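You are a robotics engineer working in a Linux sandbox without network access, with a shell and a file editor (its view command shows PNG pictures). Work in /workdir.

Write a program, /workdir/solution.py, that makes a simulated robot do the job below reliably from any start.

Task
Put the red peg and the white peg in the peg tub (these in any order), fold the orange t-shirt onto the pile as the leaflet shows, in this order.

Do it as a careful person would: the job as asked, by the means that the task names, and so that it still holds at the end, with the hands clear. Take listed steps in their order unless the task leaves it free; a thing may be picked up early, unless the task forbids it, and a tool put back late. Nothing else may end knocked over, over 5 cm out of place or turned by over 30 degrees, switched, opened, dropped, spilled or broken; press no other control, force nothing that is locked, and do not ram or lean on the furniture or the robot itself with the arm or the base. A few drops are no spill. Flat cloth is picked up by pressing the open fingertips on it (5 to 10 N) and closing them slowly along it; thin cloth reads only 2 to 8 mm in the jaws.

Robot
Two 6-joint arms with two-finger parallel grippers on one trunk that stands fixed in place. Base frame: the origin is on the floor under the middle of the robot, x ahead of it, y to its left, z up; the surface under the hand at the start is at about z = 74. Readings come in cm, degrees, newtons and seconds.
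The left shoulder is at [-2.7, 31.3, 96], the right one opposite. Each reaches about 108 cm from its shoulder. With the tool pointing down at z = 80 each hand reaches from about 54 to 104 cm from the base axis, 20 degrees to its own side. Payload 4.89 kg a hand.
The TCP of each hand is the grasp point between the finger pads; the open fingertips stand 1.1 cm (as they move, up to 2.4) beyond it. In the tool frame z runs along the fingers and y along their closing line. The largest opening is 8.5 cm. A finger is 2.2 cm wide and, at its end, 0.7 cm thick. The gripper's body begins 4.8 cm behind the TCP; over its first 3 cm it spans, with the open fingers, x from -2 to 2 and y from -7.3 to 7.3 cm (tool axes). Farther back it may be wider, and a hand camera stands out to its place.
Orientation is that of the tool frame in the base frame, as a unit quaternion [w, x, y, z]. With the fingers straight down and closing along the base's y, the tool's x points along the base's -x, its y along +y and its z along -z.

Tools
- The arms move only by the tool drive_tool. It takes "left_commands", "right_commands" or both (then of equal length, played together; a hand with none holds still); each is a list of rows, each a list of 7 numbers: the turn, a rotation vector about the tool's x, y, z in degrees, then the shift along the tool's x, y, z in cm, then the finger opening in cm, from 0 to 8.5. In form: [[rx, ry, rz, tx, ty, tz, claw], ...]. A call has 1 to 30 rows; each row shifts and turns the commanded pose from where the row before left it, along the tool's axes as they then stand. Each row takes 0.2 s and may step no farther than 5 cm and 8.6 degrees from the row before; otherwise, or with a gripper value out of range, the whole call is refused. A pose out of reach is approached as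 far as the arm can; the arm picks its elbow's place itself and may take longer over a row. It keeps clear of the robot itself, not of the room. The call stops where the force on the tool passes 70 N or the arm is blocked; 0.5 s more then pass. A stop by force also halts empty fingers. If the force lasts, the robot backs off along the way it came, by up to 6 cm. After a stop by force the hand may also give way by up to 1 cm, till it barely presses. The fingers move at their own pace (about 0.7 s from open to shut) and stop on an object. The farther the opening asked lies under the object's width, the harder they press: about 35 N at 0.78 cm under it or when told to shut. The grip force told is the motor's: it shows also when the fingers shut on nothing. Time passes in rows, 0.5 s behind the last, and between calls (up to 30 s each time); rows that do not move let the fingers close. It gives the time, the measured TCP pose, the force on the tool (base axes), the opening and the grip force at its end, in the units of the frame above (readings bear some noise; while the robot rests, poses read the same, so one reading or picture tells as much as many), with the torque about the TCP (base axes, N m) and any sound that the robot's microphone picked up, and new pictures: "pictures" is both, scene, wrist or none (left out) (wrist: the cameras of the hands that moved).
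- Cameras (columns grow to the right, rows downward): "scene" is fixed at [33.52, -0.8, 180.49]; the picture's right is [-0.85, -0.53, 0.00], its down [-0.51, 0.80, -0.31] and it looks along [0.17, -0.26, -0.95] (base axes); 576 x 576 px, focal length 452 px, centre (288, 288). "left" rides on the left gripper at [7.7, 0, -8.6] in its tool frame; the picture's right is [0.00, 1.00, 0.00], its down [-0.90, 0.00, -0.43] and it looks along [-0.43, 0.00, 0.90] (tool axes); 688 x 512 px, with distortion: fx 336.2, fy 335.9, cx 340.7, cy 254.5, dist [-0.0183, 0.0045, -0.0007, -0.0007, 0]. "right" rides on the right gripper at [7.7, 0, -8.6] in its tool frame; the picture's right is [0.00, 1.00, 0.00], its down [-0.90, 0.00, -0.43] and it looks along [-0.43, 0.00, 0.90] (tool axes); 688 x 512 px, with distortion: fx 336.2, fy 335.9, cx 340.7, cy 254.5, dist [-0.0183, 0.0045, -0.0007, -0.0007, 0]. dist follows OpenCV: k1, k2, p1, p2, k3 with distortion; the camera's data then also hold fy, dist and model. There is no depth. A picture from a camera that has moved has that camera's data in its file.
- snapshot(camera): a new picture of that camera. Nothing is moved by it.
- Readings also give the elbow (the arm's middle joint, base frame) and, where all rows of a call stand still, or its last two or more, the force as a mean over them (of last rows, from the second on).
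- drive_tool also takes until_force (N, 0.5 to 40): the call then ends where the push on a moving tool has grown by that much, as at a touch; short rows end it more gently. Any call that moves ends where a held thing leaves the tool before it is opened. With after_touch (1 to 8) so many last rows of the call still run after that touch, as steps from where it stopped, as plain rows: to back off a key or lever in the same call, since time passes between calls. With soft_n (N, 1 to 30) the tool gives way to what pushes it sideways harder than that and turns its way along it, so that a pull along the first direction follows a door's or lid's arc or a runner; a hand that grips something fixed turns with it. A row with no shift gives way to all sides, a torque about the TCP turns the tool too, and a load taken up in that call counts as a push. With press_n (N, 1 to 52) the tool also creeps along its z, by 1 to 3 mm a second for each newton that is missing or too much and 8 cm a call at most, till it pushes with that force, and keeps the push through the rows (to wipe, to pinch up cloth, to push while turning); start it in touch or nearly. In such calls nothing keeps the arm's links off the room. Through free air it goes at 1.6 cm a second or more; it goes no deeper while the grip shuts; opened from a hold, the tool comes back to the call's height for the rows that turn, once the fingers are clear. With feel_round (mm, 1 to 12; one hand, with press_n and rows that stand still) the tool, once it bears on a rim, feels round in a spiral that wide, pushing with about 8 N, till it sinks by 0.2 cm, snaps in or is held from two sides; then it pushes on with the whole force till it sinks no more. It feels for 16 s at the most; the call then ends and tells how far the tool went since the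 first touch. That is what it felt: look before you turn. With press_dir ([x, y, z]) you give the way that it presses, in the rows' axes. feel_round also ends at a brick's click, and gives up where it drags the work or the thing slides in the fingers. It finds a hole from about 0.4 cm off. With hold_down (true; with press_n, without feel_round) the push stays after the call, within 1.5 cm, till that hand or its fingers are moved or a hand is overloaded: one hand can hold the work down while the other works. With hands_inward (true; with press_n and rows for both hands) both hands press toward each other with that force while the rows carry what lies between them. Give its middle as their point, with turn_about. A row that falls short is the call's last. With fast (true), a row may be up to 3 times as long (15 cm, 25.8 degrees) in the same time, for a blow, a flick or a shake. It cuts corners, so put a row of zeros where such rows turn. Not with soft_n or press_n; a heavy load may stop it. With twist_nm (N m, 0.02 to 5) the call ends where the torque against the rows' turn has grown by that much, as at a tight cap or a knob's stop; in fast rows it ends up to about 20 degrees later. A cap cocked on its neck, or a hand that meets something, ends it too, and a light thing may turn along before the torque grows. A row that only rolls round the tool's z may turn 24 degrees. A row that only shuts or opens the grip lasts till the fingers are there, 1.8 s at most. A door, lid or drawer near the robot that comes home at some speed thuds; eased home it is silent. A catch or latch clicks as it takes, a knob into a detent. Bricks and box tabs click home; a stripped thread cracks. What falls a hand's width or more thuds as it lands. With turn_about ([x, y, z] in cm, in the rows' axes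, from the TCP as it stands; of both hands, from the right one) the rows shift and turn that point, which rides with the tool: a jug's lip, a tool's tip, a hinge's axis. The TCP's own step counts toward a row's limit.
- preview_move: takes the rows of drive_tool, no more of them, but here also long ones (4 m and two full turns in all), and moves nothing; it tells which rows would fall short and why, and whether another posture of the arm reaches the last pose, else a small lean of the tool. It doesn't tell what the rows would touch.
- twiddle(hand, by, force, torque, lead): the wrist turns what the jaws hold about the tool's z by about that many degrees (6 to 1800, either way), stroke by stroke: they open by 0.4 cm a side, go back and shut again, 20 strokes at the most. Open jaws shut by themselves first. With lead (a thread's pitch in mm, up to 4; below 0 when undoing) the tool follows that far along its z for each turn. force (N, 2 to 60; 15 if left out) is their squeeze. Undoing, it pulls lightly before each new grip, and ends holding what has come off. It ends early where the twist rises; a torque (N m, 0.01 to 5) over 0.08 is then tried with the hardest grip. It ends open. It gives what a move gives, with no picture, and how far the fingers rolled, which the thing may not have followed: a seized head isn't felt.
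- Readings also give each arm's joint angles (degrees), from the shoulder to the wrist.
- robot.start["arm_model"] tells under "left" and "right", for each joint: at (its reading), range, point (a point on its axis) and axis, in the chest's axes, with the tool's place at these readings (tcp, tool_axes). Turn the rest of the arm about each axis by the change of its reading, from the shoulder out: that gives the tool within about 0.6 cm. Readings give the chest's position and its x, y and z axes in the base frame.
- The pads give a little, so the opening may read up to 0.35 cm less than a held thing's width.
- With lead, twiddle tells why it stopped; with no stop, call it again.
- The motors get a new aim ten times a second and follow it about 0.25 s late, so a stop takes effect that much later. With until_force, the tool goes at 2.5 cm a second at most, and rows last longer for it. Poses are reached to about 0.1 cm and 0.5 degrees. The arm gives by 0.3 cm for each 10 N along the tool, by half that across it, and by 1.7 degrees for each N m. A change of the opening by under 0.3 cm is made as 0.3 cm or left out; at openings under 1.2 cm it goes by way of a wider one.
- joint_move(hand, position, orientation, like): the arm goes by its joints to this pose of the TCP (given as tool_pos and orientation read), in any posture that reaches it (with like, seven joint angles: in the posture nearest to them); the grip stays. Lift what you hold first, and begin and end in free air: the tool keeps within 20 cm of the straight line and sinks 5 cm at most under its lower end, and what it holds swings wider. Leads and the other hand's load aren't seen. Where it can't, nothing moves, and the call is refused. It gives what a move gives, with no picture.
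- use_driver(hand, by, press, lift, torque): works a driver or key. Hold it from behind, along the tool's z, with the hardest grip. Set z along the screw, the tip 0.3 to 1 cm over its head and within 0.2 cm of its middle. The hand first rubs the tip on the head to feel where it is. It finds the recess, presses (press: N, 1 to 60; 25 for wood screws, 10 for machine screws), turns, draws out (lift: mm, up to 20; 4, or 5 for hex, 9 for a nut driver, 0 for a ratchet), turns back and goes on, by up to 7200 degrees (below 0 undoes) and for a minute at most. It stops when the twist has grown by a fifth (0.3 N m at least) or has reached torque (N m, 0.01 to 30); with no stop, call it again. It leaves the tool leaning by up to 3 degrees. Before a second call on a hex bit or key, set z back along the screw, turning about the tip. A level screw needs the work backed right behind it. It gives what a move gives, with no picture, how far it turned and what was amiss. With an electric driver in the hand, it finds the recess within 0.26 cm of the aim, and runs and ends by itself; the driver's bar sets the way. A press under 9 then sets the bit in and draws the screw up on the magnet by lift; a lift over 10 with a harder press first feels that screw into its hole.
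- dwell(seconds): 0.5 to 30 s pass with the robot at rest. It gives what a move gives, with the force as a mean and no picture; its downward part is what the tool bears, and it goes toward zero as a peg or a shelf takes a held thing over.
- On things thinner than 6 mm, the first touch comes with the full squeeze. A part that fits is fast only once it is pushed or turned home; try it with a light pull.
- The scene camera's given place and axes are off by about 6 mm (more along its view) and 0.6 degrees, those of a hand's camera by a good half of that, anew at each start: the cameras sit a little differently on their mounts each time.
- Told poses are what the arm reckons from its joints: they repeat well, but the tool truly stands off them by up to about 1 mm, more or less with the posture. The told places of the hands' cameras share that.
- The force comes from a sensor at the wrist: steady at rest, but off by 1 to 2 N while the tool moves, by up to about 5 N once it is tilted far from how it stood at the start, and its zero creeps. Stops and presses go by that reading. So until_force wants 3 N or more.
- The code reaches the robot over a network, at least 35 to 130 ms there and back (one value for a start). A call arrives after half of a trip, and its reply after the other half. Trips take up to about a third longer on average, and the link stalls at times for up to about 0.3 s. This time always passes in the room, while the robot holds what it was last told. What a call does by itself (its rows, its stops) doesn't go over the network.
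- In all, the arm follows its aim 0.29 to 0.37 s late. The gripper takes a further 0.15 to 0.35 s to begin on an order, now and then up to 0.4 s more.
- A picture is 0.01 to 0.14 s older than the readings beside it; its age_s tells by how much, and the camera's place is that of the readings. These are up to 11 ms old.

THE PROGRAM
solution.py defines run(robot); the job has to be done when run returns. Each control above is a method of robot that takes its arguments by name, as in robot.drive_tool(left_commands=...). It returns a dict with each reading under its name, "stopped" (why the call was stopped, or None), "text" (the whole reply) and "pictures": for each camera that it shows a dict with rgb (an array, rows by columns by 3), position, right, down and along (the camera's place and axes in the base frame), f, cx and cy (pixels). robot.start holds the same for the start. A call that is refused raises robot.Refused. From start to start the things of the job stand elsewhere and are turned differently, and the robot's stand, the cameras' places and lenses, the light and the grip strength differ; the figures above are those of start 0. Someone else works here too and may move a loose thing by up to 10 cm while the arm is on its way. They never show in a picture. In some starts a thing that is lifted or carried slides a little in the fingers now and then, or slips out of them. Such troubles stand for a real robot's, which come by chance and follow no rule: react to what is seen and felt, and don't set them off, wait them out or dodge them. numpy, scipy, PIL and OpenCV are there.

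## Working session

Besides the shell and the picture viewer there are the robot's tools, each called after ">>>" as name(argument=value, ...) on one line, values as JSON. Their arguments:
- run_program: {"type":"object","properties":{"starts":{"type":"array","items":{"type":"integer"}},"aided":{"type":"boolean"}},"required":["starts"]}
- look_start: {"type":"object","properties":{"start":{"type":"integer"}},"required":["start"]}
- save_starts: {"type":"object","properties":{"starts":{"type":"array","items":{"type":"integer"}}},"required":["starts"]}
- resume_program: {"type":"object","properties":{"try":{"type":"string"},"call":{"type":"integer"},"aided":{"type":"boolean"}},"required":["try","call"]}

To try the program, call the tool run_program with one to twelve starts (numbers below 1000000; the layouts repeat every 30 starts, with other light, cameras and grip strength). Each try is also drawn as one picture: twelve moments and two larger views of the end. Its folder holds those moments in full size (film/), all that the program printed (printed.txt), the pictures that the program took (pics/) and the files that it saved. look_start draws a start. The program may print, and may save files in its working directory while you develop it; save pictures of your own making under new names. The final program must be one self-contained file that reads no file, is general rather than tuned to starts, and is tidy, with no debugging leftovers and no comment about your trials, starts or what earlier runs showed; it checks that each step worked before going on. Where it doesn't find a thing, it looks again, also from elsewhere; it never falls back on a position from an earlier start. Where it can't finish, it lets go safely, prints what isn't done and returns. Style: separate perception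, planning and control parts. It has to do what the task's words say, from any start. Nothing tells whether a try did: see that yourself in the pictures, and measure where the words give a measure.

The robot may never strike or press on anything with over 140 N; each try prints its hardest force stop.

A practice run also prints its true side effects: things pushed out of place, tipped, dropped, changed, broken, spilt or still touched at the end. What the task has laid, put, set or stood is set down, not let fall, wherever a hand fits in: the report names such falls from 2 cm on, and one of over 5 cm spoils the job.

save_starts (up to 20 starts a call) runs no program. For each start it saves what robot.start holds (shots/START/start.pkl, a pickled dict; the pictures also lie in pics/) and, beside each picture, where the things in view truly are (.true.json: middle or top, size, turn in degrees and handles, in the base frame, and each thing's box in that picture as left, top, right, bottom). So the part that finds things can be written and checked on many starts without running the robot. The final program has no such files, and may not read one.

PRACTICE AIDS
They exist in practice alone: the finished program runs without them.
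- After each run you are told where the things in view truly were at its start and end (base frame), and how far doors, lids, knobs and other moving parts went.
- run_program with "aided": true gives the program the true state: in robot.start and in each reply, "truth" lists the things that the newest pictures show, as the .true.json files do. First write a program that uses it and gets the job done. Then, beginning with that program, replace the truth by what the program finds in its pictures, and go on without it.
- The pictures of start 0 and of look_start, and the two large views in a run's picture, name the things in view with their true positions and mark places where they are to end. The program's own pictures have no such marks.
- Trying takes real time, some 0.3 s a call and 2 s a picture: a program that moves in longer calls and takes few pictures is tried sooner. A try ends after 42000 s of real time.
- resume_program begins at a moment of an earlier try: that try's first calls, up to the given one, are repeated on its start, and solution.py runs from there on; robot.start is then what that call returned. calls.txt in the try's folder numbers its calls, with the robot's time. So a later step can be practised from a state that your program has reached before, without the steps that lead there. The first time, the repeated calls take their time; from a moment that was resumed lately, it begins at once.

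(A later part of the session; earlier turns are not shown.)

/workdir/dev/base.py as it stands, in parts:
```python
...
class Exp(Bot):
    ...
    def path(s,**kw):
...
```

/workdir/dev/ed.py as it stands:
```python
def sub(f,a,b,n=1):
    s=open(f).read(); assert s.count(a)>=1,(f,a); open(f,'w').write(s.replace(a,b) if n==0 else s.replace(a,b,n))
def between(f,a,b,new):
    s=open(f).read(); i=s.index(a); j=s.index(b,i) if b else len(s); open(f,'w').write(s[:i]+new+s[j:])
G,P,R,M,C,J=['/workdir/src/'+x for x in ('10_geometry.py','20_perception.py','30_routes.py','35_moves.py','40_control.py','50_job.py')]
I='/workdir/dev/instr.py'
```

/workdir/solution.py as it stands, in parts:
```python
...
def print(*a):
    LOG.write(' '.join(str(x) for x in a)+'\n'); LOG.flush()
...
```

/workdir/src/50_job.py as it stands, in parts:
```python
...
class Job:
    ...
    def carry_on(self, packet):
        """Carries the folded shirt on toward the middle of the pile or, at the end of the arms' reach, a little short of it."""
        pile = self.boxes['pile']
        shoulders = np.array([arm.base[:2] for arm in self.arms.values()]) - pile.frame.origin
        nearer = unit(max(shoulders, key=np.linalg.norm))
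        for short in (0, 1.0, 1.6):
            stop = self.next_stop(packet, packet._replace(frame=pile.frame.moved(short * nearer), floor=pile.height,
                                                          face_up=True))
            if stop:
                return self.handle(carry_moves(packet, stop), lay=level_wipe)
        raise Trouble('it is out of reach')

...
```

```bash
cd /workdir; ls runs | tail -30; for d in runs/01[2-9]*/; do n=${d%/}; n=${n##*[_-]}; n=$(echo $n | tr -dc 0-9); l=$((10#$n % 30)); case $l in 1|9|7|29|23|2|3|11|18|25) echo "$d L$l: $(grep -h 'plan s3' $d/log.txt 2>/dev/null | cut -c1-60 | tr '\n' '|')";; esac; done; grep -h "plan s3" /tmp/mock/1/log.txt /tmp/mock/9/log.txt /tmp/mock/7/log.txt; tail -5 /tmp/mock/20/log.txt
```

```text
017_start276
017_start277
017_start278
017_start279
017_start280
017_start281
018_start282
018_start283
018_start285
018_start286
018_start288
018_start289
018_start290
018_start291
018_start293
018_start295
018_start297
018_start299
019_start300
019_start301
019_start304
019_start307
019_start313
019_start318
019_start319
019_start320
019_start321
019_start323
019_start327
019_start329
runs/012_start121/ L1:    plan s3 2.5 cost 17.7 pen 13.2 {'l': [2.5, 10.5, 271.5], |   plan s3 2.5 cost 5.2 pen 0 {'l': [37.7, 5.4, 275.3]} 0.3s|   plan s3 2.5 cost 4.8 pen 0 {'l': [36.4, 6.1, 275.5]} 0.4s|   plan s3 2.5 cost 41.7 pen 40 {'l': [0.4, 29.0, 93.1]} 2.2|   plan s3 2.5 cost 7.5 pen 0 {'l': [27.4, 37.7, 92.5]} 0.3s|
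runs/012_start122/ L2: 
runs/012_start145/ L25:    plan s3 2.5 cost 19.6 pen 13.1 {'l': [1.2, 8.7, 267.1], '|   plan s3 2.5 cost 41.9 pen 40 {'l': [1.4, 27.6, 87.8]} 2.1|   plan s3 2.5 cost 23.4 pen 0 {'l': [26.9, 34.3, 89.8]} 0.7|
runs/012_start149/ L29:    plan s3 2.5 cost 12.1 pen 0 {'l': [2.9, 9.6, 272.6], 'r':|   plan s3 2.5 cost 41.9 pen 40 {'l': [1.5, 39.1, 91.5]} 3.1|   plan s3 2.5 cost 8.6 pen 0 {'l': [26.9, 45.4, 92.4]} 0.5s|
runs/013_start151/ L1:    plan s3 2.5 cost 6.5 pen 0 {'r': [34.4, 6.6, 269.3], 'l':|   plan s3 2.5 cost 71.0 pen 60 {'l': [32.3, 35.5, 92.2]} 22|   plan s3t 2.5 cost 0.4 pen 0.0 {'l': [4.8, 22.3, 91.8]} 0.|
runs/013_start152/ L2:    plan s3 2.5 cost 38.4 pen 12 {'r': [29.4, 5.6, 270.9], 'l|   plan s3 2.5 cost 108.3 pen 96 {'l': [22.4, 30.1, 95.3]} 3|   plan s3 2.5 cost 76.4 pen 60 {'l': [24.2, 30.6, 92.5]} 0.|   plan s3 2.5 cost 2.4 pen 0 {'l': [5.7, 28.7, 92.5]} 0.4s|   plan s3t 2.5 cost 32.8 pen 0.0 {'l': [33.2, 24.7, 93.1]} |
runs/013_start157/ L7: 
runs/013_start159/ L9: 
runs/013_start168/ L18:    plan s3 2.5 cost 18.6 pen 0 {'r': [34.7, 4.5, 272.8], 'l'|   plan s3 2.5 cost 22.4 pen 0 {'r': [38.8, 8.0, 282.6]} 1.7|   plan s3 2.5 cost 61.9 pen 60 {'l': [1.3, 27.9, 99.4]} 2.6|   plan s3 2.5 cost 31.8 pen 12 {'l': [27.2, 34.8, 101.0]} 0|   plan s3t 2.5 cost 0.7 pen 0.0 {'l': [13.6, 23.8, 99.8]} 0|
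runs/013_start175/ L25:    plan s3 2.5 cost 9.1 pen 0 {'r': [27.2, 6.0, 269.7], 'l':|   plan s3 2.5 cost 85.3 pen 72 {'l': [24.0, 30.2, 93.0]} 2.|   plan s3t 2.5 cost 0.4 pen 0.0 {'l': [6.9, 26.6, 92.1]} 0.|   plan s3t 2.5 cost 11.4 pen 0.0 {'l': [26.2, 26.8, 95.6]} |
runs/013_start179/ L29:    plan s3 2.5 cost 3.8 pen 0 {'r': [31.2, 2.7, 265.1], 'l':|   plan s3t 2.5 cost 1.4 pen 0.0 {'l': [33.0, 3.0, -91.8]} 0|   plan s3 2.5 cost 50.6 pen 0 {'l': [33.5, 35.4, 88.0], 'r'|   plan s3t 2.5 cost 2.3 pen 0.0 {'l': [32.5, 19.2, 87.8]} 0|
runs/014_start181/ L1:    plan s3 2.5 cost 6.0 pen 0 {'r': [30.9, 2.1, 266.6], 'l':|   plan s3 2.5 cost 64.7 pen 0 {'l': [31.1, 35.6, 90.6], 'r'|
runs/014_start182/ L2:    plan s3 2.5 cost 23.6 pen 0 {'r': [31.8, 5.3, 270.9], 'l'|   plan s3 2.5 cost 102.1 pen 84 {'l': [26.5, 27.8, 95.8]} t|   plan s3 2.5 cost 2.0 pen 0 {'l': [5.9, 23.4, 93.1]} to [2|   plan s3t 2.5 cost 20.5 pen 0.0 {'l': [31.9, 21.7, 93.7]} |
runs/014_start187/ L7:    plan s3 2.5 cost 4.0 pen 0 {'r': [26.0, 8.3, 270.8], 'l':|   plan s3t 2.5 cost 1.4 pen 0.0 {'l': [28.5, 3.0, -85.4]} t|   plan s3 2.5 cost 40.1 pen 0 {'l': [23.9, 34.3, 91.5], 'r'|
runs/014_start205/ L25:    plan s3 2.5 cost 9.2 pen 0 {'r': [32.0, 2.5, 268.9], 'l':|   plan s3 2.5 cost 100.7 pen 84 {'l': [25.2, 32.7, 91.7]} t|   plan s3t 2.5 cost 0.4 pen 0.0 {'l': [3.0, 20.4, 90.4]} to|
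runs/014_start209/ L29:    plan s3 2.5 cost 3.7 pen 0 {'r': [32.7, 4.5, 266.7], 'l':|   plan s3 2.5 cost 47.3 pen 0 {'l': [32.1, 35.2, 86.3], 'r'|   plan s3 2.5 cost 48.2 pen 0 {'l': [32.0, 35.8, 86.2], 'r'|
runs/015_start211/ L1:    plan s3 2.5 cost 7.6 pen 0 {'r': [33.6, 2.9, 269.7], 'l':|   plan s3 2.5 cost 63.0 pen 0 {'l': [30.1, 35.4, 94.3], 'r'|   plan s3 2.5 cost 66.1 pen 0 {'l': [30.3, 35.8, 92.4], 'r'|   plan s3 2.5 cost 61.9 pen 0 {'l': [30.4, 37.0, 93.6], 'r'|
runs/015_start212/ L2:    plan s3 2.5 cost 25.7 pen 0 {'r': [32.9, 4.9, 269.9], 'l'|   plan s3 2.5 cost 103.8 pen 84 {'l': [25.0, 30.8, 94.1]} t|   plan s3t 2.5 cost 0.5 pen 0.0 {'l': [9.7, 19.9, 90.8]} to|   plan s3t 2.5 NONE 0.1s|   plan s3t 4.0 NONE 0.1s|
runs/015_start217/ L7:    plan s3 2.5 cost 3.9 pen 0 {'r': [32.6, 5.6, 266.2], 'l':|   plan s3t 2.5 cost 4.7 pen 0.0 {'l': [34.9, 2.8, -89.2]} t|   plan s3 2.5 cost 52.0 pen 0 {'r': [33.1, 29.9, 92.1], 'l'|   plan s3t 2.5 cost 3.8 pen 0.0 {'l': [29.4, 20.7, 90.2]} t|
runs/015_start235/ L25: 
runs/015_start239/ L29:    plan s3 2.5 cost 3.9 pen 0 {'r': [36.4, 6.2, 269.2], 'l':|   plan s3 2.5 cost 43.0 pen 0 {'l': [32.3, 36.5, 93.8], 'r'|   plan s3 4.0 cost 50.6 pen 0 {'l': [32.3, 36.5, 93.8], 'r'|   plan s3t 2.5 cost 2.3 pen 0.0 {'l': [33.0, 21.7, 90.8]} t|   plan s3t 2.5 cost 4.0 pen 0.0 {'l': [35.6, 22.0, 91.9]} t|
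runs/016_start243/ L3:    plan s3 2.5 cost 9.4 pen 0 {'r': [33.9, 5.3, 269.9], 'l':|   plan s3 2.5 cost 75.4 pen 60 {'l': [27.5, 38.5, 97.6]} to|
runs/016_start249/ L9:    plan s3 2.5 cost 6.2 pen 0 {'r': [33.1, 4.5, 270.3], 'l':|   plan s3 2.5 cost 72.4 pen 60 {'l': [32.1, 34.6, 93.5]} to|
runs/016_start258/ L18:    plan s3 2.5 cost 17.3 pen 0 {'r': [34.1, 8.0, 272.0], 'l'|   plan s3 2.5 cost 84.9 pen 60 {'l': [29.8, 35.4, 94.8]} to|
runs/016_start263/ L23:    plan s3 2.5 cost 6.0 pen 0 {'r': [34.9, 8.6, 272.5], 'l':|   plan s3 2.5 cost 41.6 pen 0 {'l': [30.5, 39.7, 97.2], 'r'|
runs/017_start271/ L1: 
runs/017_start272/ L2:    plan s3 2.5 cost 39.0 pen 12 {'r': [29.3, 4.8, 269.0], 'l|   plan s3 2.5 cost 104.5 pen 84 {'l': [25.9, 30.5, 93.2]} t|   plan s3 2.5 cost 1.9 pen 0 {'l': [6.1, 24.3, 90.9]} to [2|
runs/017_start273/ L3:    plan s3 2.5 cost 11.8 pen 0 {'r': [33.0, 5.2, 270.4], 'l'|   plan s3 2.5 cost 92.8 pen 72 {'l': [29.9, 34.8, 91.1]} to|
runs/017_start277/ L7:    plan s3 2.5 cost 5.9 pen 0 {'r': [35.0, 7.2, 270.9], 'l':|   plan s3 2.5 cost 61.9 pen 36 {'r': [24.1, 24.8, 89.8], 'l|   plan s3 2.5 cost 7.6 pen 0 {'l': [29.6, 24.3, 88.7]} to [|
runs/017_start279/ L9:    plan s3 2.5 cost 8.9 pen 0 {'r': [34.7, 2.2, 269.9], 'l':|   plan s3 2.5 cost 75.8 pen 60 {'l': [33.6, 33.9, 90.6]} to|   plan s3 2.5 cost 1.9 pen 0 {'l': [7.8, 24.1, 89.6]} to [2|
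runs/017_start281/ L11:    plan s3 2.5 cost 7.1 pen 0 {'r': [31.6, 5.3, 271.2], 'l':|   plan s3 2.5 cost 72.4 pen 60 {'l': [32.8, 31.7, 91.8]} to|   plan s3 2.5 cost 1.9 pen 0 {'l': [6.6, 23.2, 92.5]} to [2|
runs/018_start288/ L18:    plan s3 2.5 cost 11.2 pen 0 {'r': [32.0, 4.1, 269.8], 'l'|   plan s3 2.5 cost 86.9 pen 69 {'l': [27.2, 33.9, 93.3]} to|
runs/018_start293/ L23:    plan s3 2.5 cost 4.1 pen 0 {'r': [34.1, 9.5, 270.6], 'l':|   plan s3 2.5 cost 48.6 pen 0 {'l': [33.2, 36.8, 91.1], 'r'|
runs/018_start295/ L25:    plan s3 2.5 cost 10.9 pen 0 {'r': [31.8, 3.7, 271.6], 'l'|   plan s3 2.5 cost 94.3 pen 69 {'l': [26.7, 35.0, 94.5]} to|   plan s3 2.5 cost 1.9 pen 0 {'l': [5.7, 26.0, 93.7]} to [2|
runs/018_start299/ L29:    plan s3 2.5 cost 3.9 pen 0 {'r': [32.7, 1.4, 267.8], 'l':|   plan s3 2.5 cost 50.6 pen 0 {'l': [34.0, 34.7, 87.9], 'r'|
runs/019_start301/ L1:    plan s3 2.5 cost 6.1 pen 0 {'r': [33.2, 5.1, 269.0], 'l':|   plan s3 2.5 cost 66.9 pen 0 {'l': [32.0, 34.8, 91.2], 'r'|
runs/019_start307/ L7:    plan s3 2.5 cost 4.9 pen 0 {'r': [32.6, 2.1, 269.4], 'l':|   plan s3 2.5 cost 65.4 pen 9 {'l': [29.5, 32.0, 90.6], 'r'|
runs/019_start318/ L18:    plan s3 2.5 cost 11.8 pen 0 {'r': [31.9, 2.3, 269.3], 'l'|   plan s3 2.5 cost 88.0 pen 69 {'l': [27.7, 31.6, 90.6]} to|   plan s3 2.5 cost 1.9 pen 0 {'l': [7.8, 24.3, 90.5]} to [2|
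runs/019_start323/ L23:    plan s3 2.5 cost 5.5 pen 0 {'r': [35.5, 6.7, 270.1], 'l':|   plan s3 2.5 cost 52.3 pen 0 {'l': [32.6, 38.7, 93.0], 'r'|
runs/019_start329/ L29:    plan s3 2.5 cost 5.2 pen 0 {'r': [35.5, 3.8, 272.1], 'l':|   plan s3 2.5 cost 49.7 pen 9 {'l': [31.5, 32.0, 92.3], 'r'|
   plan s3 2.5 cost 8.3 pen 0 {'r': [34.9, 3.3, 269.7], 'l': [5.1, 10.7, 269.7]} to [24.0, 11.9, -0.3] 4.8s
   plan s3 2.5 cost 76.3 pen 60 {'l': [35.1, 34.3, 89.3]} to [23.9, 11.8, -0.7] 6.3s
   plan s3 2.5 cost 1.9 pen 0 {'l': [6.6, 26.4, 88.6]} to [23.8, 11.7, -1.4] 0.3s
   plan s3 2.5 cost 8.1 pen 0 {'r': [34.8, 2.3, 269.7], 'l': [4.9, 9.7, 269.7]} to [23.8, 10.9, -0.3] 4.8s
   plan s3 2.5 cost 78.7 pen 60 {'l': [35.0, 33.3, 89.4]} to [23.8, 10.8, -0.6] 5.3s
   plan s3 2.5 cost 1.9 pen 0 {'l': [6.5, 25.4, 89.1]} to [23.7, 10.7, -0.9] 0.3s
   plan s3 2.5 cost 5.9 pen 0 {'r': [34.4, 2.4, 269.6], 'l': [4.6, 9.8, 269.6]} to [23.3, 11.0, -0.4] 4.5s
   plan s3 2.5 cost 76.3 pen 9 {'l': [31.5, 32.2, 89.3], 'r': [4.8, 26.2, 89.3]} to [23.3, 11.0, -0.7] 5.4s
MEAS s5 up True floor 4.2 at [13.8, -8.7] 7.0 off goal [0.0, 0.0] -0.1 len 22.8 tips [[22.5, 6.2], [22.7, -6.0]] misfit 1.2 [] 
     left [9.8, 9.7, 9.8, 9.8, 9.7] 
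     right [-9.8, -9.8, -9.7, -9.8, -9.7]
  t=249.2 real=344 n=3   l:[20.4, 130.5, 38.0, 39.5, -0.0, -0.0] w=4.6 F=[0.0, 0.0, 0.0] r:[19.1, -20.3, 38.0, -40.5, -0.0, 0.0] w=8.5 F=[0.0, 0.0, 0.0]
END
```

```bash
cd /workdir; cat src/[1-5]*.py > solution.py; python3 -m py_compile solution.py && echo compiled; awk 'length>125{print FILENAME": "FNR": "length}' solution.py; grep -n "print(\|open(\|truth\|import " solution.py; python3 -m pyflakes solution.py 2>&1 | head; for d in runs/019*/ runs/018*/; do echo "$d $(grep -o 'real=[0-9]*' $d/log.txt | tail -1) $(stat -c %y $d/log.txt | cut -c12-19) $(ls $d/pics | wc -l)"; done; sed -n 1,30p solution.py
```

```text
compiled
solution.py: 1691: 128
1:import re
2:from collections import namedtuple
3:from dataclasses import dataclass, replace
4:from functools import partial
5:from itertools import product
7:import cv2
8:import numpy as np
9:from scipy.ndimage import convolve1d
10:from scipy.spatial.distance import cdist
11:from scipy.spatial.transform import Rotation
407:def shows_print(view, mask):
412:def find_print(picture, near):
416:    return None if mask is None else shows_print(view, mask)
426:    return view.grid[mask], shows_print(view, mask)
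530:    def lies_open(self, slack):
1388:                print(f'{name}: {trouble}')
1603:                return not is_heap(points) and Outline(points, 0, 22.5).lies_open(slack)
1619:        if self.look('shirt', lambda picture: find_print(picture, near), near, *self.place[1:]):
1731:        print(f'Not done: {"; ".join(to_do)} ({trouble}).')
1735:        print(f'The hands could not be drawn back ({trouble}).')
python3.13: No module named pyflakes
runs/019_start300/ real=8507 07:33:42 178
runs/019_start301/ real=6901 07:06:49 144
runs/019_start304/ real=8455 07:32:45 176
runs/019_start307/ real=7156 07:11:08 142
runs/019_start313/ real=7717 07:20:25 162
runs/019_start318/ real=7069 07:08:53 152
runs/019_start319/ real=8383 07:30:46 168
runs/019_start320/ real=6693 07:02:33 136
runs/019_start321/ real=7609 07:18:41 168
runs/019_start323/ real=7219 07:11:22 144
runs/019_start327/ real=8032 07:24:54 162
runs/019_start329/ real=8178 07:27:22 160
runs/018_start282/ real=7564 03:14:21 162
runs/018_start283/ real=12985 04:43:51 254
runs/018_start285/ real=8011 03:20:58 174
runs/018_start286/ real=9101 03:39:07 188
runs/018_start288/ real=7769 03:17:41 154
runs/018_start289/ real=8602 03:31:39 168
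runs/018_start290/ real=7957 03:20:55 162
runs/018_start291/ real=9289 03:42:16 194
runs/018_start293/ real=7283 03:09:36 150
runs/018_start295/ real=8588 03:30:35 172
runs/018_start297/ real=8395 03:28:08 160
runs/018_start299/ real=7944 03:19:48 156
import re
from collections import namedtuple
from dataclasses import dataclass, replace
from functools import partial
from itertools import product

import cv2
import numpy as np
from scipy.ndimage import convolve1d
from scipy.spatial.distance import cdist
from scipy.spatial.transform import Rotation

# Lengths are in cm and angles in degrees. Work is planned in the table's frame:
# a runs inward from its near edge, b to the left, h up from its top.

HANDS = ('left', 'right')
SIDE = {'left': 1, 'right': -1}
TABLE_Z = 74.0
UP = np.array([0., 0., 1.])


class Trouble(Exception):
    """A step could not be planned or did not work."""


# ---------------------------------------------------------------- geometry

def unit(v):
    v = np.asarray(v, float)
    return v / np.linalg.norm(v, axis=-1, keepdims=True)
```

```bash
cd /workdir; cat > /tmp/e.py <<'EOF'
from ed import *
sub(J,'"""Carries the folded shirt on toward the middle of the pile or, at the end of the arms\' reach, a little short of it."""',
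 '"""Carries the folded shirt on toward the pile\'s middle or, at the end of the arms\' reach, a little short of it."""')
EOF
dev/py /tmp/e.py; cat src/[1-5]*.py > solution.py; python3 - <<'EOF'
import symtable, builtins
src=open('solution.py').read(); M={}; exec(compile(src,'solution.py','exec'),M)
def walk(t):
    for s in t.get_symbols():
        if s.is_global() and s.is_referenced() and s.get_name() not in M and not hasattr(builtins,s.get_name()): print('UNDEFINED',s.get_name(),t.get_name())
    for c in t.get_children(): walk(c)
walk(symtable.symtable(src,'s','exec'))
import re
for n in M:
    if not n.startswith('__') and len(re.findall(r'\b'+n+r'\b',src))<2: print('unused',n)
for n in re.findall(r'def (\w+)',src):
    if len(re.findall(r'\b'+n+r'\b',src))<2: print('unused def',n)
print(max(map(len,src.splitlines())), len(src.splitlines()))
EOF
cp -r src old/src_020; cp solution.py old/solution_020.py
```

```text
UNDEFINED i top
UNDEFINED j top
unused run
unused def run
124 1735
```

>>> run_program(starts=[330,333,335,338,340,343,345,348,350,353,355,358], aided=false)

```text
start 330: the program ran to its end; ended at 385 s after 182 calls; force stops 0; side effects: none; picture: runs/020_start330/film.png
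truly, at the start (base frame, cm): red peg middle [37.1, -48.9, 79.0], turned -74.0 degrees; peg tub top [67.7, -43.5, 74.4], turned -98.0 degrees; white peg middle [43.8, -51.5, 79.0], turned -94.0 degrees; orange t-shirt middle [37.2, -8.6, 77.2], its own corners (two of the hem, then the upper outer ends) [[45.1, -8.5, 74.1], [37.8, -9.0, 74.1], [32.6, 1.4, 74.1], [42.4, -16.5, 74.1]], the middle of its top edge [28.9, -6.0, 74.5], 20% lying open; folded blue t-shirt middle [40.2, -50.7, 77.1], turned -85.0 degrees; folded blue t-shirt middle [41.4, -49.9, 75.0], turned -87.0 degrees; peg tub middle [67.7, -43.5, 76.5], turned -98.0 degrees
truly, at the end (base frame, cm): red peg middle [66.1, -43.1, 75.2], turned -99.0 degrees; peg tub top [67.7, -43.5, 74.4], turned -98.0 degrees; white peg middle [69.2, -43.8, 75.2], turned -97.0 degrees; orange t-shirt middle [39.1, -50.6, 79.5], its own corners (two of the hem, then the upper outer ends) [[47.5, -46.5, 80.3], [48.6, -53.0, 79.3], [40.5, -45.8, 79.8], [39.3, -51.5, 80.3]], the middle of its top edge [49.3, -50.8, 78.3], 26% lying open

start 333: the program ran to its end; ended at 375 s after 191 calls; force stops 0; side effects: none; picture: runs/020_start333/film.png
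truly, at the start (base frame, cm): red peg middle [61.7, -6.3, 79.0], turned -116.0 degrees; peg tub top [84.9, -23.1, 74.4], turned -109.0 degrees; white peg middle [64.9, -12.7, 79.0], turned -136.0 degrees; orange t-shirt middle [93.6, 15.5, 77.2], its own corners (two of the hem, then the upper outer ends) [[99.8, 10.7, 74.1], [93.8, 14.8, 74.1], [96.3, 26.2, 74.1], [92.7, 6.1, 74.1]], the middle of its top edge [88.7, 22.8, 74.5], 21% lying open; folded blue t-shirt middle [62.8, -9.7, 77.1], turned -127.0 degrees; folded blue t-shirt middle [64.3, -9.8, 75.0], turned -130.0 degrees
truly, at the end (base frame, cm): red peg middle [83.8, -22.6, 75.2], turned -108.0 degrees; peg tub top [84.9, -23.1, 74.4], turned -109.0 degrees; white peg middle [87.0, -24.0, 75.2], turned -109.0 degrees; orange t-shirt middle [62.3, -8.5, 79.6], its own corners (two of the hem, then the upper outer ends) [[72.9, -9.0, 78.7], [61.6, -18.7, 78.6], [65.2, -13.6, 78.5], [62.8, -12.1, 80.2]], the middle of its top edge [69.9, -15.7, 78.5], 28% lying open; folded blue t-shirt middle [62.8, -9.7, 77.1], turned -127.0 degrees; folded blue t-shirt middle [64.3, -9.8, 75.0], turned -130.0 degrees; peg tub middle [84.9, -23.1, 76.5], turned -109.0 degrees
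Not done: fold the shirt onto the pile (the left hand fell short).
The hands could not be drawn back (the left hand fell short).

start 335: the program ran to its end; ended at 365 s after 168 calls; force stops 0; side effects: none; picture: runs/020_start335/film.png
truly, at the start (base frame, cm): red peg middle [63.1, -22.5, 79.0], turned -74.0 degrees; peg tub top [90.1, -18.5, 74.4], turned -88.0 degrees; white peg middle [69.8, -25.0, 79.0], turned -94.0 degrees; orange t-shirt middle [68.0, 11.7, 77.2], its own corners (two of the hem, then the upper outer ends) [[76.0, 11.5, 74.1], [68.7, 11.3, 74.1], [64.0, 21.9, 74.1], [72.8, 3.6, 74.1]], the middle of its top edge [59.9, 14.7, 74.5], 20% lying open; folded blue t-shirt middle [66.3, -24.2, 77.1], turned -85.0 degrees; folded blue t-shirt middle [67.5, -23.5, 75.0], turned -87.0 degrees; peg tub middle [90.1, -18.5, 76.5], turned -88.0 degrees
truly, at the end (base frame, cm): red peg middle [88.7, -17.0, 75.2], turned -86.0 degrees; peg tub top [90.1, -17.8, 74.4], turned -87.0 degrees; white peg middle [92.1, -16.9, 75.2], turned -85.0 degrees; orange t-shirt middle [64.9, -24.4, 79.5], its own corners (two of the hem, then the upper outer ends) [[74.5, -21.1, 79.7], [74.5, -26.5, 79.8], [64.5, -20.1, 79.7], [64.5, -23.7, 80.3]], the middle of its top edge [75.7, -22.4, 80.3], 25% lying open

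start 338: the program ran to its end; ended at 344 s after 169 calls; force stops 0; side effects: none; picture: runs/020_start338/film.png
truly, at the start (base frame, cm): red peg middle [58.7, -17.2, 79.0], turned -75.0 degrees; peg tub top [86.9, -18.8, 74.4], turned -75.0 degrees; white peg middle [65.3, -19.9, 79.0], turned -95.0 degrees; orange t-shirt middle [62.6, 14.4, 77.2], its own corners (two of the hem, then the upper outer ends) [[70.3, 16.5, 74.1], [63.3, 14.2, 74.1], [55.7, 23.0, 74.1], [69.6, 8.1, 74.1]], the middle of its top edge [53.9, 14.9, 74.5], 21% lying open; folded blue t-shirt middle [61.8, -19.0, 77.1], turned -86.0 degrees; folded blue t-shirt middle [63.0, -18.3, 75.0], turned -88.0 degrees; peg tub middle [86.9, -18.8, 76.5], turned -75.0 degrees
truly, at the end (base frame, cm): red peg middle [85.6, -18.9, 75.2], turned -75.0 degrees; peg tub top [86.9, -18.8, 74.4], turned -75.0 degrees; white peg middle [89.1, -18.2, 75.2], turned -75.0 degrees; orange t-shirt middle [61.3, -18.4, 79.6], its own corners (two of the hem, then the upper outer ends) [[71.6, -15.6, 80.0], [70.7, -23.1, 80.5], [61.2, -17.1, 79.5], [60.4, -14.2, 79.6]], the middle of its top edge [70.9, -18.2, 79.3], 25% lying open

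start 340: the program ran to its end; ended at 392 s after 171 calls; force stops 0; side effects: none; picture: runs/020_start340/film.png
truly, at the start (base frame, cm): red peg middle [71.5, -15.4, 79.0], turned -76.0 degrees; peg tub top [98.2, -13.7, 74.4], turned -115.0 degrees; white peg middle [78.1, -18.2, 79.0], turned -96.0 degrees; orange t-shirt middle [73.8, 21.7, 77.2], its own corners (two of the hem, then the upper outer ends) [[81.8, 21.4, 74.1], [74.5, 21.3, 74.1], [69.8, 31.9, 74.1], [78.6, 13.5, 74.1]], the middle of its top edge [65.7, 24.7, 74.5], 21% lying open; folded blue t-shirt middle [74.6, -17.3, 77.1], turned -87.0 degrees; folded blue t-shirt middle [75.7, -16.7, 75.0], turned -89.0 degrees
truly, at the end (base frame, cm): red peg middle [96.7, -12.8, 75.2], turned -117.0 degrees; peg tub top [98.3, -13.6, 74.4], turned -116.0 degrees; white peg middle [99.6, -14.5, 75.2], turned -115.0 degrees; orange t-shirt middle [73.0, -17.1, 79.4], its own corners (two of the hem, then the upper outer ends) [[82.4, -11.3, 79.6], [82.6, -20.0, 79.2], [74.2, -13.0, 79.0], [72.1, -17.2, 79.5]], the middle of its top edge [82.8, -16.1, 78.3], 28% lying open

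start 343: the program ran to its end; ended at 434 s after 199 calls; force stops 0; side effects: none; picture: runs/020_start343/film.png
truly, at the start (base frame, cm): red peg middle [67.1, -34.6, 79.0], turned -75.0 degrees; peg tub top [94.5, -36.9, 74.4], turned -102.0 degrees; white peg middle [73.8, -37.2, 79.0], turned -95.0 degrees; orange t-shirt middle [70.4, 0.4, 77.2], its own corners (two of the hem, then the upper outer ends) [[78.3, -0.1, 74.1], [71.0, 0.0, 74.1], [66.6, 10.8, 74.1], [75.0, -7.9, 74.1]], the middle of its top edge [62.3, 3.6, 74.5], 21% lying open; folded blue t-shirt middle [70.2, -36.4, 77.1], turned -85.0 degrees; folded blue t-shirt middle [71.4, -35.7, 75.0], turned -88.0 degrees
truly, at the end (base frame, cm): red peg middle [93.5, -36.4, 75.2], turned -103.0 degrees; peg tub top [94.5, -36.9, 74.4], turned -102.0 degrees; white peg middle [96.8, -37.2, 75.2], turned -105.0 degrees; orange t-shirt middle [69.7, -36.3, 79.7], its own corners (two of the hem, then the upper outer ends) [[78.2, -31.3, 78.7], [78.1, -41.8, 78.6], [68.5, -34.7, 79.1], [70.7, -32.8, 79.8]], the middle of its top edge [77.9, -36.6, 78.7], 24% lying open

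start 345: the program ran to its end; ended at 413 s after 190 calls; force stops 0; side effects: none; picture: runs/020_start345/film.png
truly, at the start (base frame, cm): red peg middle [67.8, -13.2, 79.0], turned -70.0 degrees; peg tub top [96.6, -14.6, 74.4], turned -89.0 degrees; white peg middle [74.7, -15.3, 79.0], turned -90.0 degrees; orange t-shirt middle [73.7, 20.1, 77.2], its own corners (two of the hem, then the upper outer ends) [[81.6, 20.9, 74.1], [74.4, 19.8, 74.1], [68.4, 29.8, 74.1], [79.5, 12.7, 74.1]], the middle of its top edge [65.3, 22.1, 74.5], 21% lying open; folded blue t-shirt middle [71.0, -14.7, 77.1], turned -81.0 degrees; folded blue t-shirt middle [72.2, -13.6, 75.0], turned -83.0 degrees
truly, at the end (base frame, cm): red peg middle [95.5, -14.3, 75.2], turned -88.0 degrees; peg tub top [96.8, -14.6, 74.4], turned -89.0 degrees; white peg middle [98.9, -14.5, 75.2], turned -110.0 degrees; orange t-shirt middle [70.2, -15.2, 79.5], its own corners (two of the hem, then the upper outer ends) [[76.8, -8.6, 79.7], [81.0, -17.5, 79.0], [70.6, -13.5, 78.6], [67.1, -10.3, 79.8]], the middle of its top edge [80.6, -12.4, 79.4], 28% lying open
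Not done: fold the shirt onto the pile (the shirt is folded, but its size is not that of the pile).

start 348: the program ran to its end; ended at 362 s after 168 calls; force stops 0; side effects: none; picture: runs/020_start348/film.png
truly, at the start (base frame, cm): red peg middle [67.1, -1.3, 79.0], turned -130.0 degrees; peg tub top [84.1, -19.7, 74.4], turned -136.0 degrees; white peg middle [68.7, -8.3, 79.0], turned -150.0 degrees; orange t-shirt middle [95.8, 18.0, 77.2], its own corners (two of the hem, then the upper outer ends) [[103.1, 14.9, 74.1], [96.3, 17.4, 74.1], [95.8, 29.1, 74.1], [97.3, 8.7, 74.1]], the middle of its top edge [89.3, 23.8, 74.5], 20% lying open; folded blue t-shirt middle [67.4, -4.9, 77.1], turned -141.0 degrees; folded blue t-shirt middle [67.9, -5.8, 75.0], turned -144.0 degrees; peg tub middle [84.1, -19.7, 76.5], turned -136.0 degrees
truly, at the end (base frame, cm): red peg middle [83.0, -19.0, 75.2], turned -137.0 degrees; peg tub top [84.0, -19.8, 74.4], turned -136.0 degrees; white peg middle [85.4, -21.4, 75.2], turned -138.0 degrees; orange t-shirt middle [67.9, -3.9, 79.6], its own corners (two of the hem, then the upper outer ends) [[73.2, -8.3, 79.4], [72.6, -13.2, 79.2], [69.0, -9.2, 79.1], [65.6, -6.1, 80.5]], the middle of its top edge [74.2, -11.1, 78.8], 25% lying open

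start 350: the program ran to its end; ended at 413 s after 172 calls; force stops 0; side effects: none; picture: runs/020_start350/film.png
truly, at the start (base frame, cm): red peg middle [37.6, -63.2, 79.0], turned -71.0 degrees; peg tub top [67.8, -68.1, 74.4], turned -65.0 degrees; white peg middle [44.4, -65.4, 79.0], turned -91.0 degrees; orange t-shirt middle [39.2, -33.9, 77.2], its own corners (two of the hem, then the upper outer ends) [[46.9, -36.0, 74.1], [39.7, -34.4, 74.1], [37.8, -23.0, 74.1], [41.9, -42.9, 74.1]], the middle of its top edge [32.0, -29.0, 74.5], 20% lying open; folded blue t-shirt middle [40.8, -64.8, 77.1], turned -82.0 degrees; folded blue t-shirt middle [41.9, -63.8, 75.0], turned -85.0 degrees
truly, at the end (base frame, cm): red peg middle [66.1, -69.0, 75.2], turned -62.0 degrees; peg tub top [67.8, -68.1, 74.4], turned -65.0 degrees; white peg middle [69.0, -66.9, 75.2], turned -66.0 degrees; orange t-shirt middle [39.7, -64.0, 79.6], its own corners (two of the hem, then the upper outer ends) [[48.9, -59.2, 78.9], [49.5, -65.6, 79.3], [42.7, -58.7, 79.3], [41.8, -67.0, 80.1]], the middle of its top edge [49.2, -61.8, 78.4], 25% lying open; folded blue t-shirt middle [40.8, -64.8, 77.1], turned -82.0 degrees; folded blue t-shirt middle [41.9, -63.8, 75.0], turned -85.0 degrees

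start 353: the program ran to its end; ended at 440 s after 169 calls; force stops 0; side effects: none; picture: runs/020_start353/film.png
truly, at the start (base frame, cm): red peg middle [51.5, -1.9, 79.0], turned -125.0 degrees; peg tub top [74.8, -17.9, 74.4], turned -122.0 degrees; white peg middle [53.7, -8.7, 79.0], turned -145.0 degrees; orange t-shirt middle [84.9, 28.8, 77.2], its own corners (two of the hem, then the upper outer ends) [[91.3, 24.1, 74.1], [85.2, 28.1, 74.1], [87.5, 39.6, 74.1], [84.2, 19.4, 74.1]], the middle of its top edge [80.0, 36.0, 74.5], 21% lying open; peg tub middle [74.8, -17.9, 76.5], turned -122.0 degrees; folded blue t-shirt middle [52.1, -5.4, 77.1], turned -136.0 degrees; folded blue t-shirt middle [53.0, -5.9, 75.0], turned -138.0 degrees
truly, at the end (base frame, cm): red peg middle [75.2, -17.6, 75.2], turned -120.0 degrees; peg tub top [75.3, -19.9, 74.4], turned -120.0 degrees; white peg middle [78.2, -19.4, 75.2], turned -120.0 degrees; orange t-shirt middle [84.3, 13.2, 74.4], its own corners (two of the hem, then the upper outer ends) [[57.8, 16.1, 74.2], [76.4, 39.5, 74.3], [104.0, 23.4, 74.7], [78.2, -11.7, 75.2]], the middle of its top edge [99.7, 1.1, 74.2], 96% lying open
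folding a side in: the fingers did not get the cloth
folding a side in: the fingers did not get the cloth
folding a side in: the fingers did not get the cloth
folding a side in: the fingers did not get the cloth
Not done: fold the shirt onto the pile (folding a side in did not work).

start 355: the program ran to its end; ended at 439 s after 192 calls; force stops 0; side effects: none; picture: runs/020_start355/film.png
truly, at the start (base frame, cm): red peg middle [66.6, -8.9, 79.0], turned -122.0 degrees; peg tub top [87.7, -26.3, 74.4], turned -163.0 degrees; white peg middle [69.2, -15.5, 79.0], turned -142.0 degrees; orange t-shirt middle [100.9, 19.7, 77.2], its own corners (two of the hem, then the upper outer ends) [[107.5, 15.2, 74.1], [101.3, 19.0, 74.1], [103.1, 30.6, 74.1], [100.6, 10.3, 74.1]], the middle of its top edge [95.7, 26.7, 74.5], 21% lying open; folded blue t-shirt middle [67.4, -12.4, 77.1], turned -133.0 degrees; folded blue t-shirt middle [68.5, -12.7, 75.0], turned -135.0 degrees
truly, at the end (base frame, cm): red peg middle [87.1, -24.7, 75.2], turned -163.0 degrees; peg tub top [87.7, -26.3, 74.4], turned -163.0 degrees; white peg middle [88.1, -28.0, 75.2], turned -161.0 degrees; orange t-shirt middle [68.5, -11.5, 79.7], its own corners (two of the hem, then the upper outer ends) [[76.8, -15.9, 79.5], [73.2, -19.9, 82.0], [72.3, -17.0, 80.8], [69.6, -10.8, 79.8]], the middle of its top edge [73.1, -18.8, 81.8], 25% lying open

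start 358: the program ran to its end; ended at 375 s after 169 calls; force stops 0; side effects: none; picture: runs/020_start358/film.png
truly, at the start (base frame, cm): red peg middle [47.7, -20.8, 79.0], turned -72.0 degrees; peg tub top [75.9, -17.7, 74.4], turned -71.0 degrees; white peg middle [54.4, -23.1, 79.0], turned -92.0 degrees; orange t-shirt middle [49.0, 12.8, 77.2], its own corners (two of the hem, then the upper outer ends) [[57.0, 12.5, 74.1], [49.7, 12.4, 74.1], [45.0, 23.1, 74.1], [53.8, 4.6, 74.1]], the middle of its top edge [40.9, 15.9, 74.5], 21% lying open; folded blue t-shirt middle [50.8, -22.5, 77.1], turned -82.0 degrees; folded blue t-shirt middle [52.0, -21.5, 75.0], turned -85.0 degrees; peg tub middle [75.9, -17.7, 76.5], turned -71.0 degrees
truly, at the end (base frame, cm): red peg middle [73.4, -15.9, 75.2], turned -68.0 degrees; peg tub top [75.7, -15.8, 74.4], turned -73.0 degrees; white peg middle [76.7, -14.8, 75.2], turned -73.0 degrees; orange t-shirt middle [50.2, -23.2, 79.4], its own corners (two of the hem, then the upper outer ends) [[59.1, -19.2, 78.9], [59.9, -24.8, 79.7], [50.2, -18.8, 79.7], [51.5, -25.9, 80.3]], the middle of its top edge [60.7, -22.7, 78.3], 27% lying open
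```

```bash
cd /workdir; for d in runs/020*/; do echo "$d $(stat -c %y $d/calls.txt | cut -c12-19) $(ls $d/pics | wc -l)"; done; ls runs/020_start333 runs/020_start333/film; tail -25 runs/020_start333/calls.txt | cut -c1-250
```

```text
runs/020_start330/ 00:00:00 78
runs/020_start333/ 00:00:00 70
runs/020_start335/ 00:00:00 76
runs/020_start338/ 00:00:00 76
runs/020_start340/ 00:00:00 76
runs/020_start343/ 00:00:00 88
runs/020_start345/ 00:00:00 82
runs/020_start348/ 00:00:00 72
runs/020_start350/ 00:00:00 76
runs/020_start353/ 00:00:00 52
runs/020_start355/ 00:00:00 76
runs/020_start358/ 00:00:00 76
runs/020_start333:
calls.txt
film
film.png
pics
printed.txt
solution.py

runs/020_start333/film:
00_0s.png
01_18s.png
02_40s.png
03_57s.png
04_74s.png
05_110s.png
06_136s.png
07_178s.png
08_212s.png
09_249s.png
10_329s.png
11_375s.png
167 355.5 s drive_tool
168 357.1 s drive_tool
169 359.1 s drive_tool
170 360.2 s drive_tool
171 361.4 s drive_tool
172 361.8 s preview_move
173 362.1 s preview_move
174 362.5 s preview_move
175 364.1 s drive_tool
176 365.1 s drive_tool
177 365.5 s preview_move
178 365.8 s preview_move
179 366.2 s preview_move
180 367.2 s drive_tool
181 368.1 s drive_tool
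182 368.7 s preview_move
183 369.1 s preview_move
184 369.6 s preview_move
185 370.5 s drive_tool
186 371.2 s drive_tool
187 371.7 s preview_move
188 372.1 s preview_move
189 372.6 s preview_move
190 373.6 s drive_tool
191 374.5 s drive_tool
```

View /workdir/runs/020_start333/film.png

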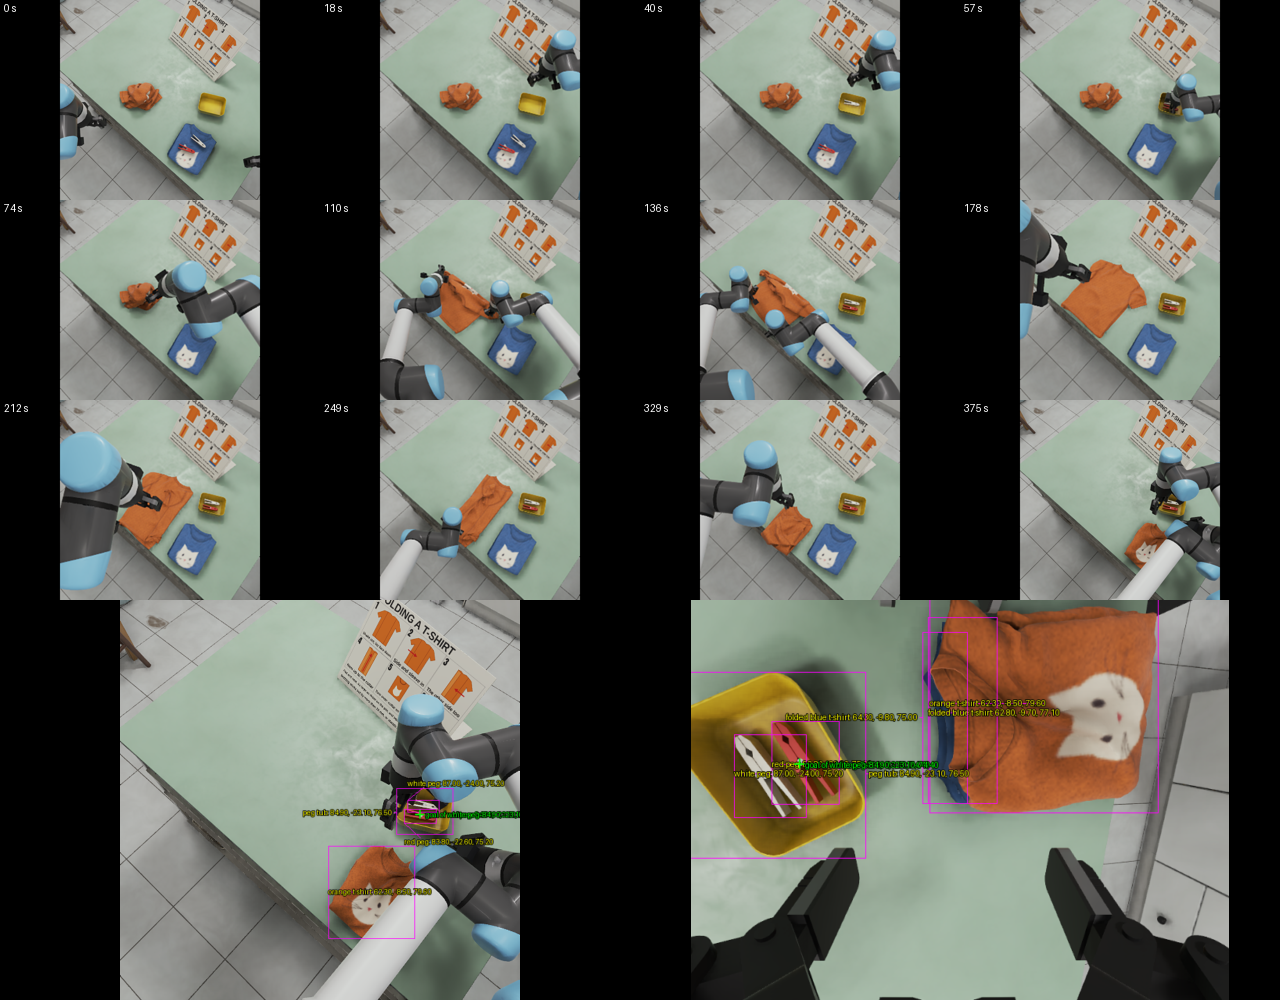

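View /workdir/runs/020_start353/film.png

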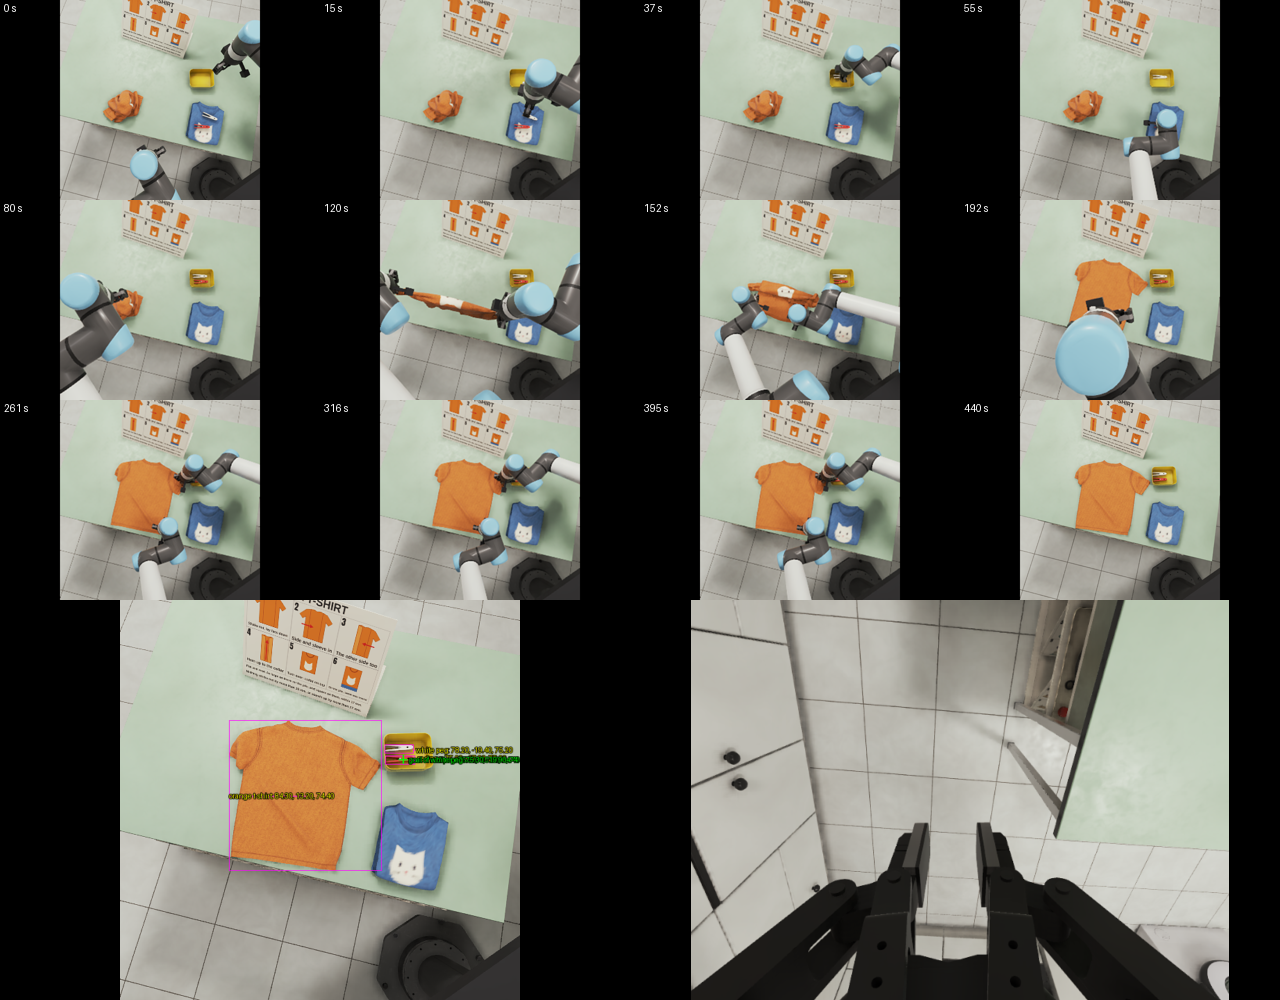

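```bash
cd /workdir; for r in 003 004 005 006 007 008 009 010 012 013 014 015 016 017; do echo -n "$r: "; for d in runs/${r}_*/; do echo -n "$(grep -o 't=[0-9.]* real=[0-9]*' $d/log.txt 2>/dev/null| tail -1 | tr -d 'treal=' | tr ' ' '/') "; done; echo; done
cat > /tmp/s.py <<'EOF'
import glob,cv2,numpy as np,json,os
ims=[]
for d in sorted(glob.glob('/workdir/runs/020_*')):
    p=sorted(glob.glob(d+'/pics/*.png'))[-1]; im=cv2.resize(cv2.imread(p),(516,384)); cv2.putText(im,d[-3:]+' '+os.path.basename(p),(5,20),0,.7,(255,0,0),2); ims.append(im)
cv2.imwrite('/tmp/last.png',np.vstack([np.hstack(ims[i:i+3]) for i in range(0,12,3)]))
EOF
python3 /tmp/s.py; ls runs/020_start353/pics | tr '\n' ' '
```

```text
003:  
004:     
005: 92.4/2651 63.8/1946 58.1/2118 62.1/1976 90.7/2482 65.5/2012 97.2/2579 78.2/1920 59.2/1920 60.7/1899 58.9/1899 79.5/2567 
006: 1.5/4 1.4/4 1.5/6 
007: 15.7/108 24.2/139 19.8/123 
008: 5.3/20 3.4/11 4.1/15 4.0/15 4.7/16 4.1/16 4.6/17 4.6/17 4.0/14 4.8/19 4.6/17 3.5/14 
009: 170.5/3662 260.9/5941 232.9/4844 287.8/6059 282.0/5784 215.6/4759 256.6/5917 174.5/3792 284.5/5871 258.0/5614 301.5/6357 257.1/6111 
010: 353.6/3893 258.3/3524 227.9/3168 445.9/5966 299.8/3968 435.1/5578 215.2/2352 414.9/4683 241.6/2162 239.4/3505 334.4/4582 388.2/4238 
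012: 241.0/5550 346.7/7273 237.2/3178 312.2/7124 317.4/6825 334.3/7283 335.7/7289 313.4/6840 269.7/5863 341.0/6059 362.3/7287 360.4/7367 
013: 360.0/6852 455.1/7796 435.8/8373 253.1/5181 146.6/599 338.4/6809 437.4/8280 450.0/7416 477.3/8651 439.8/8019 447.3/8364 539.0/8876 
014: 482.3/7658 567.7/10297 426.6/8039 388.4/6218 453.1/8023 430.0/7554 537.0/9328 366.5/6914 460.4/7317 374.4/6339 406.4/6931 413.4/7307 
015: 589.3/11345 459.6/8691 452.7/9477 439.9/8334 402.7/8444 587.7/11486 387.8/7474 454.7/8111 480.7/6413 283.6/5799 385.9/8399 499.3/10569 
016: 375.8/9734 385.7/9907 390.6/9346 368.8/8287 333.0/7259 403.1/9629 353.2/9063 357.8/7128 403.9/9386 349.9/9721 399.4/9437 394.6/9585 
017: 435.7/9430 80.0/356 370.2/8125 344.1/7646 418.9/8776 352.0/7582 387.6/8200 370.3/8563 356.8/8155 371.4/7802 356.9/8054 378.8/8191 
000_left.json 000_left.png 000_right.json 000_right.png 000_scene.json 000_scene.png 003_scene.json 003_scene.png 006_left.json 006_left.png 011_right.json 011_right.png 014_right.json 014_right.png 018_right.json 018_right.png 021_right.json 021_right.png 026_right.json 026_right.png 030_right.json 030_right.png 037_right.json 037_right.png 041_right.json 041_right.png 046_left.json 046_left.png 050_left.json 050_left.png 058_right.json 058_right.png 061_right.json 061_right.png 065_left.json 065_left.png 069_right.json 069_right.png 086_left.json 086_left.png 110_left.json 110_left.png 113_left.json 113_left.png 136_left.json 136_left.png 158_left.json 158_left.png 180_left.json 180_left.png 201_left.json 201_left.png 
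```

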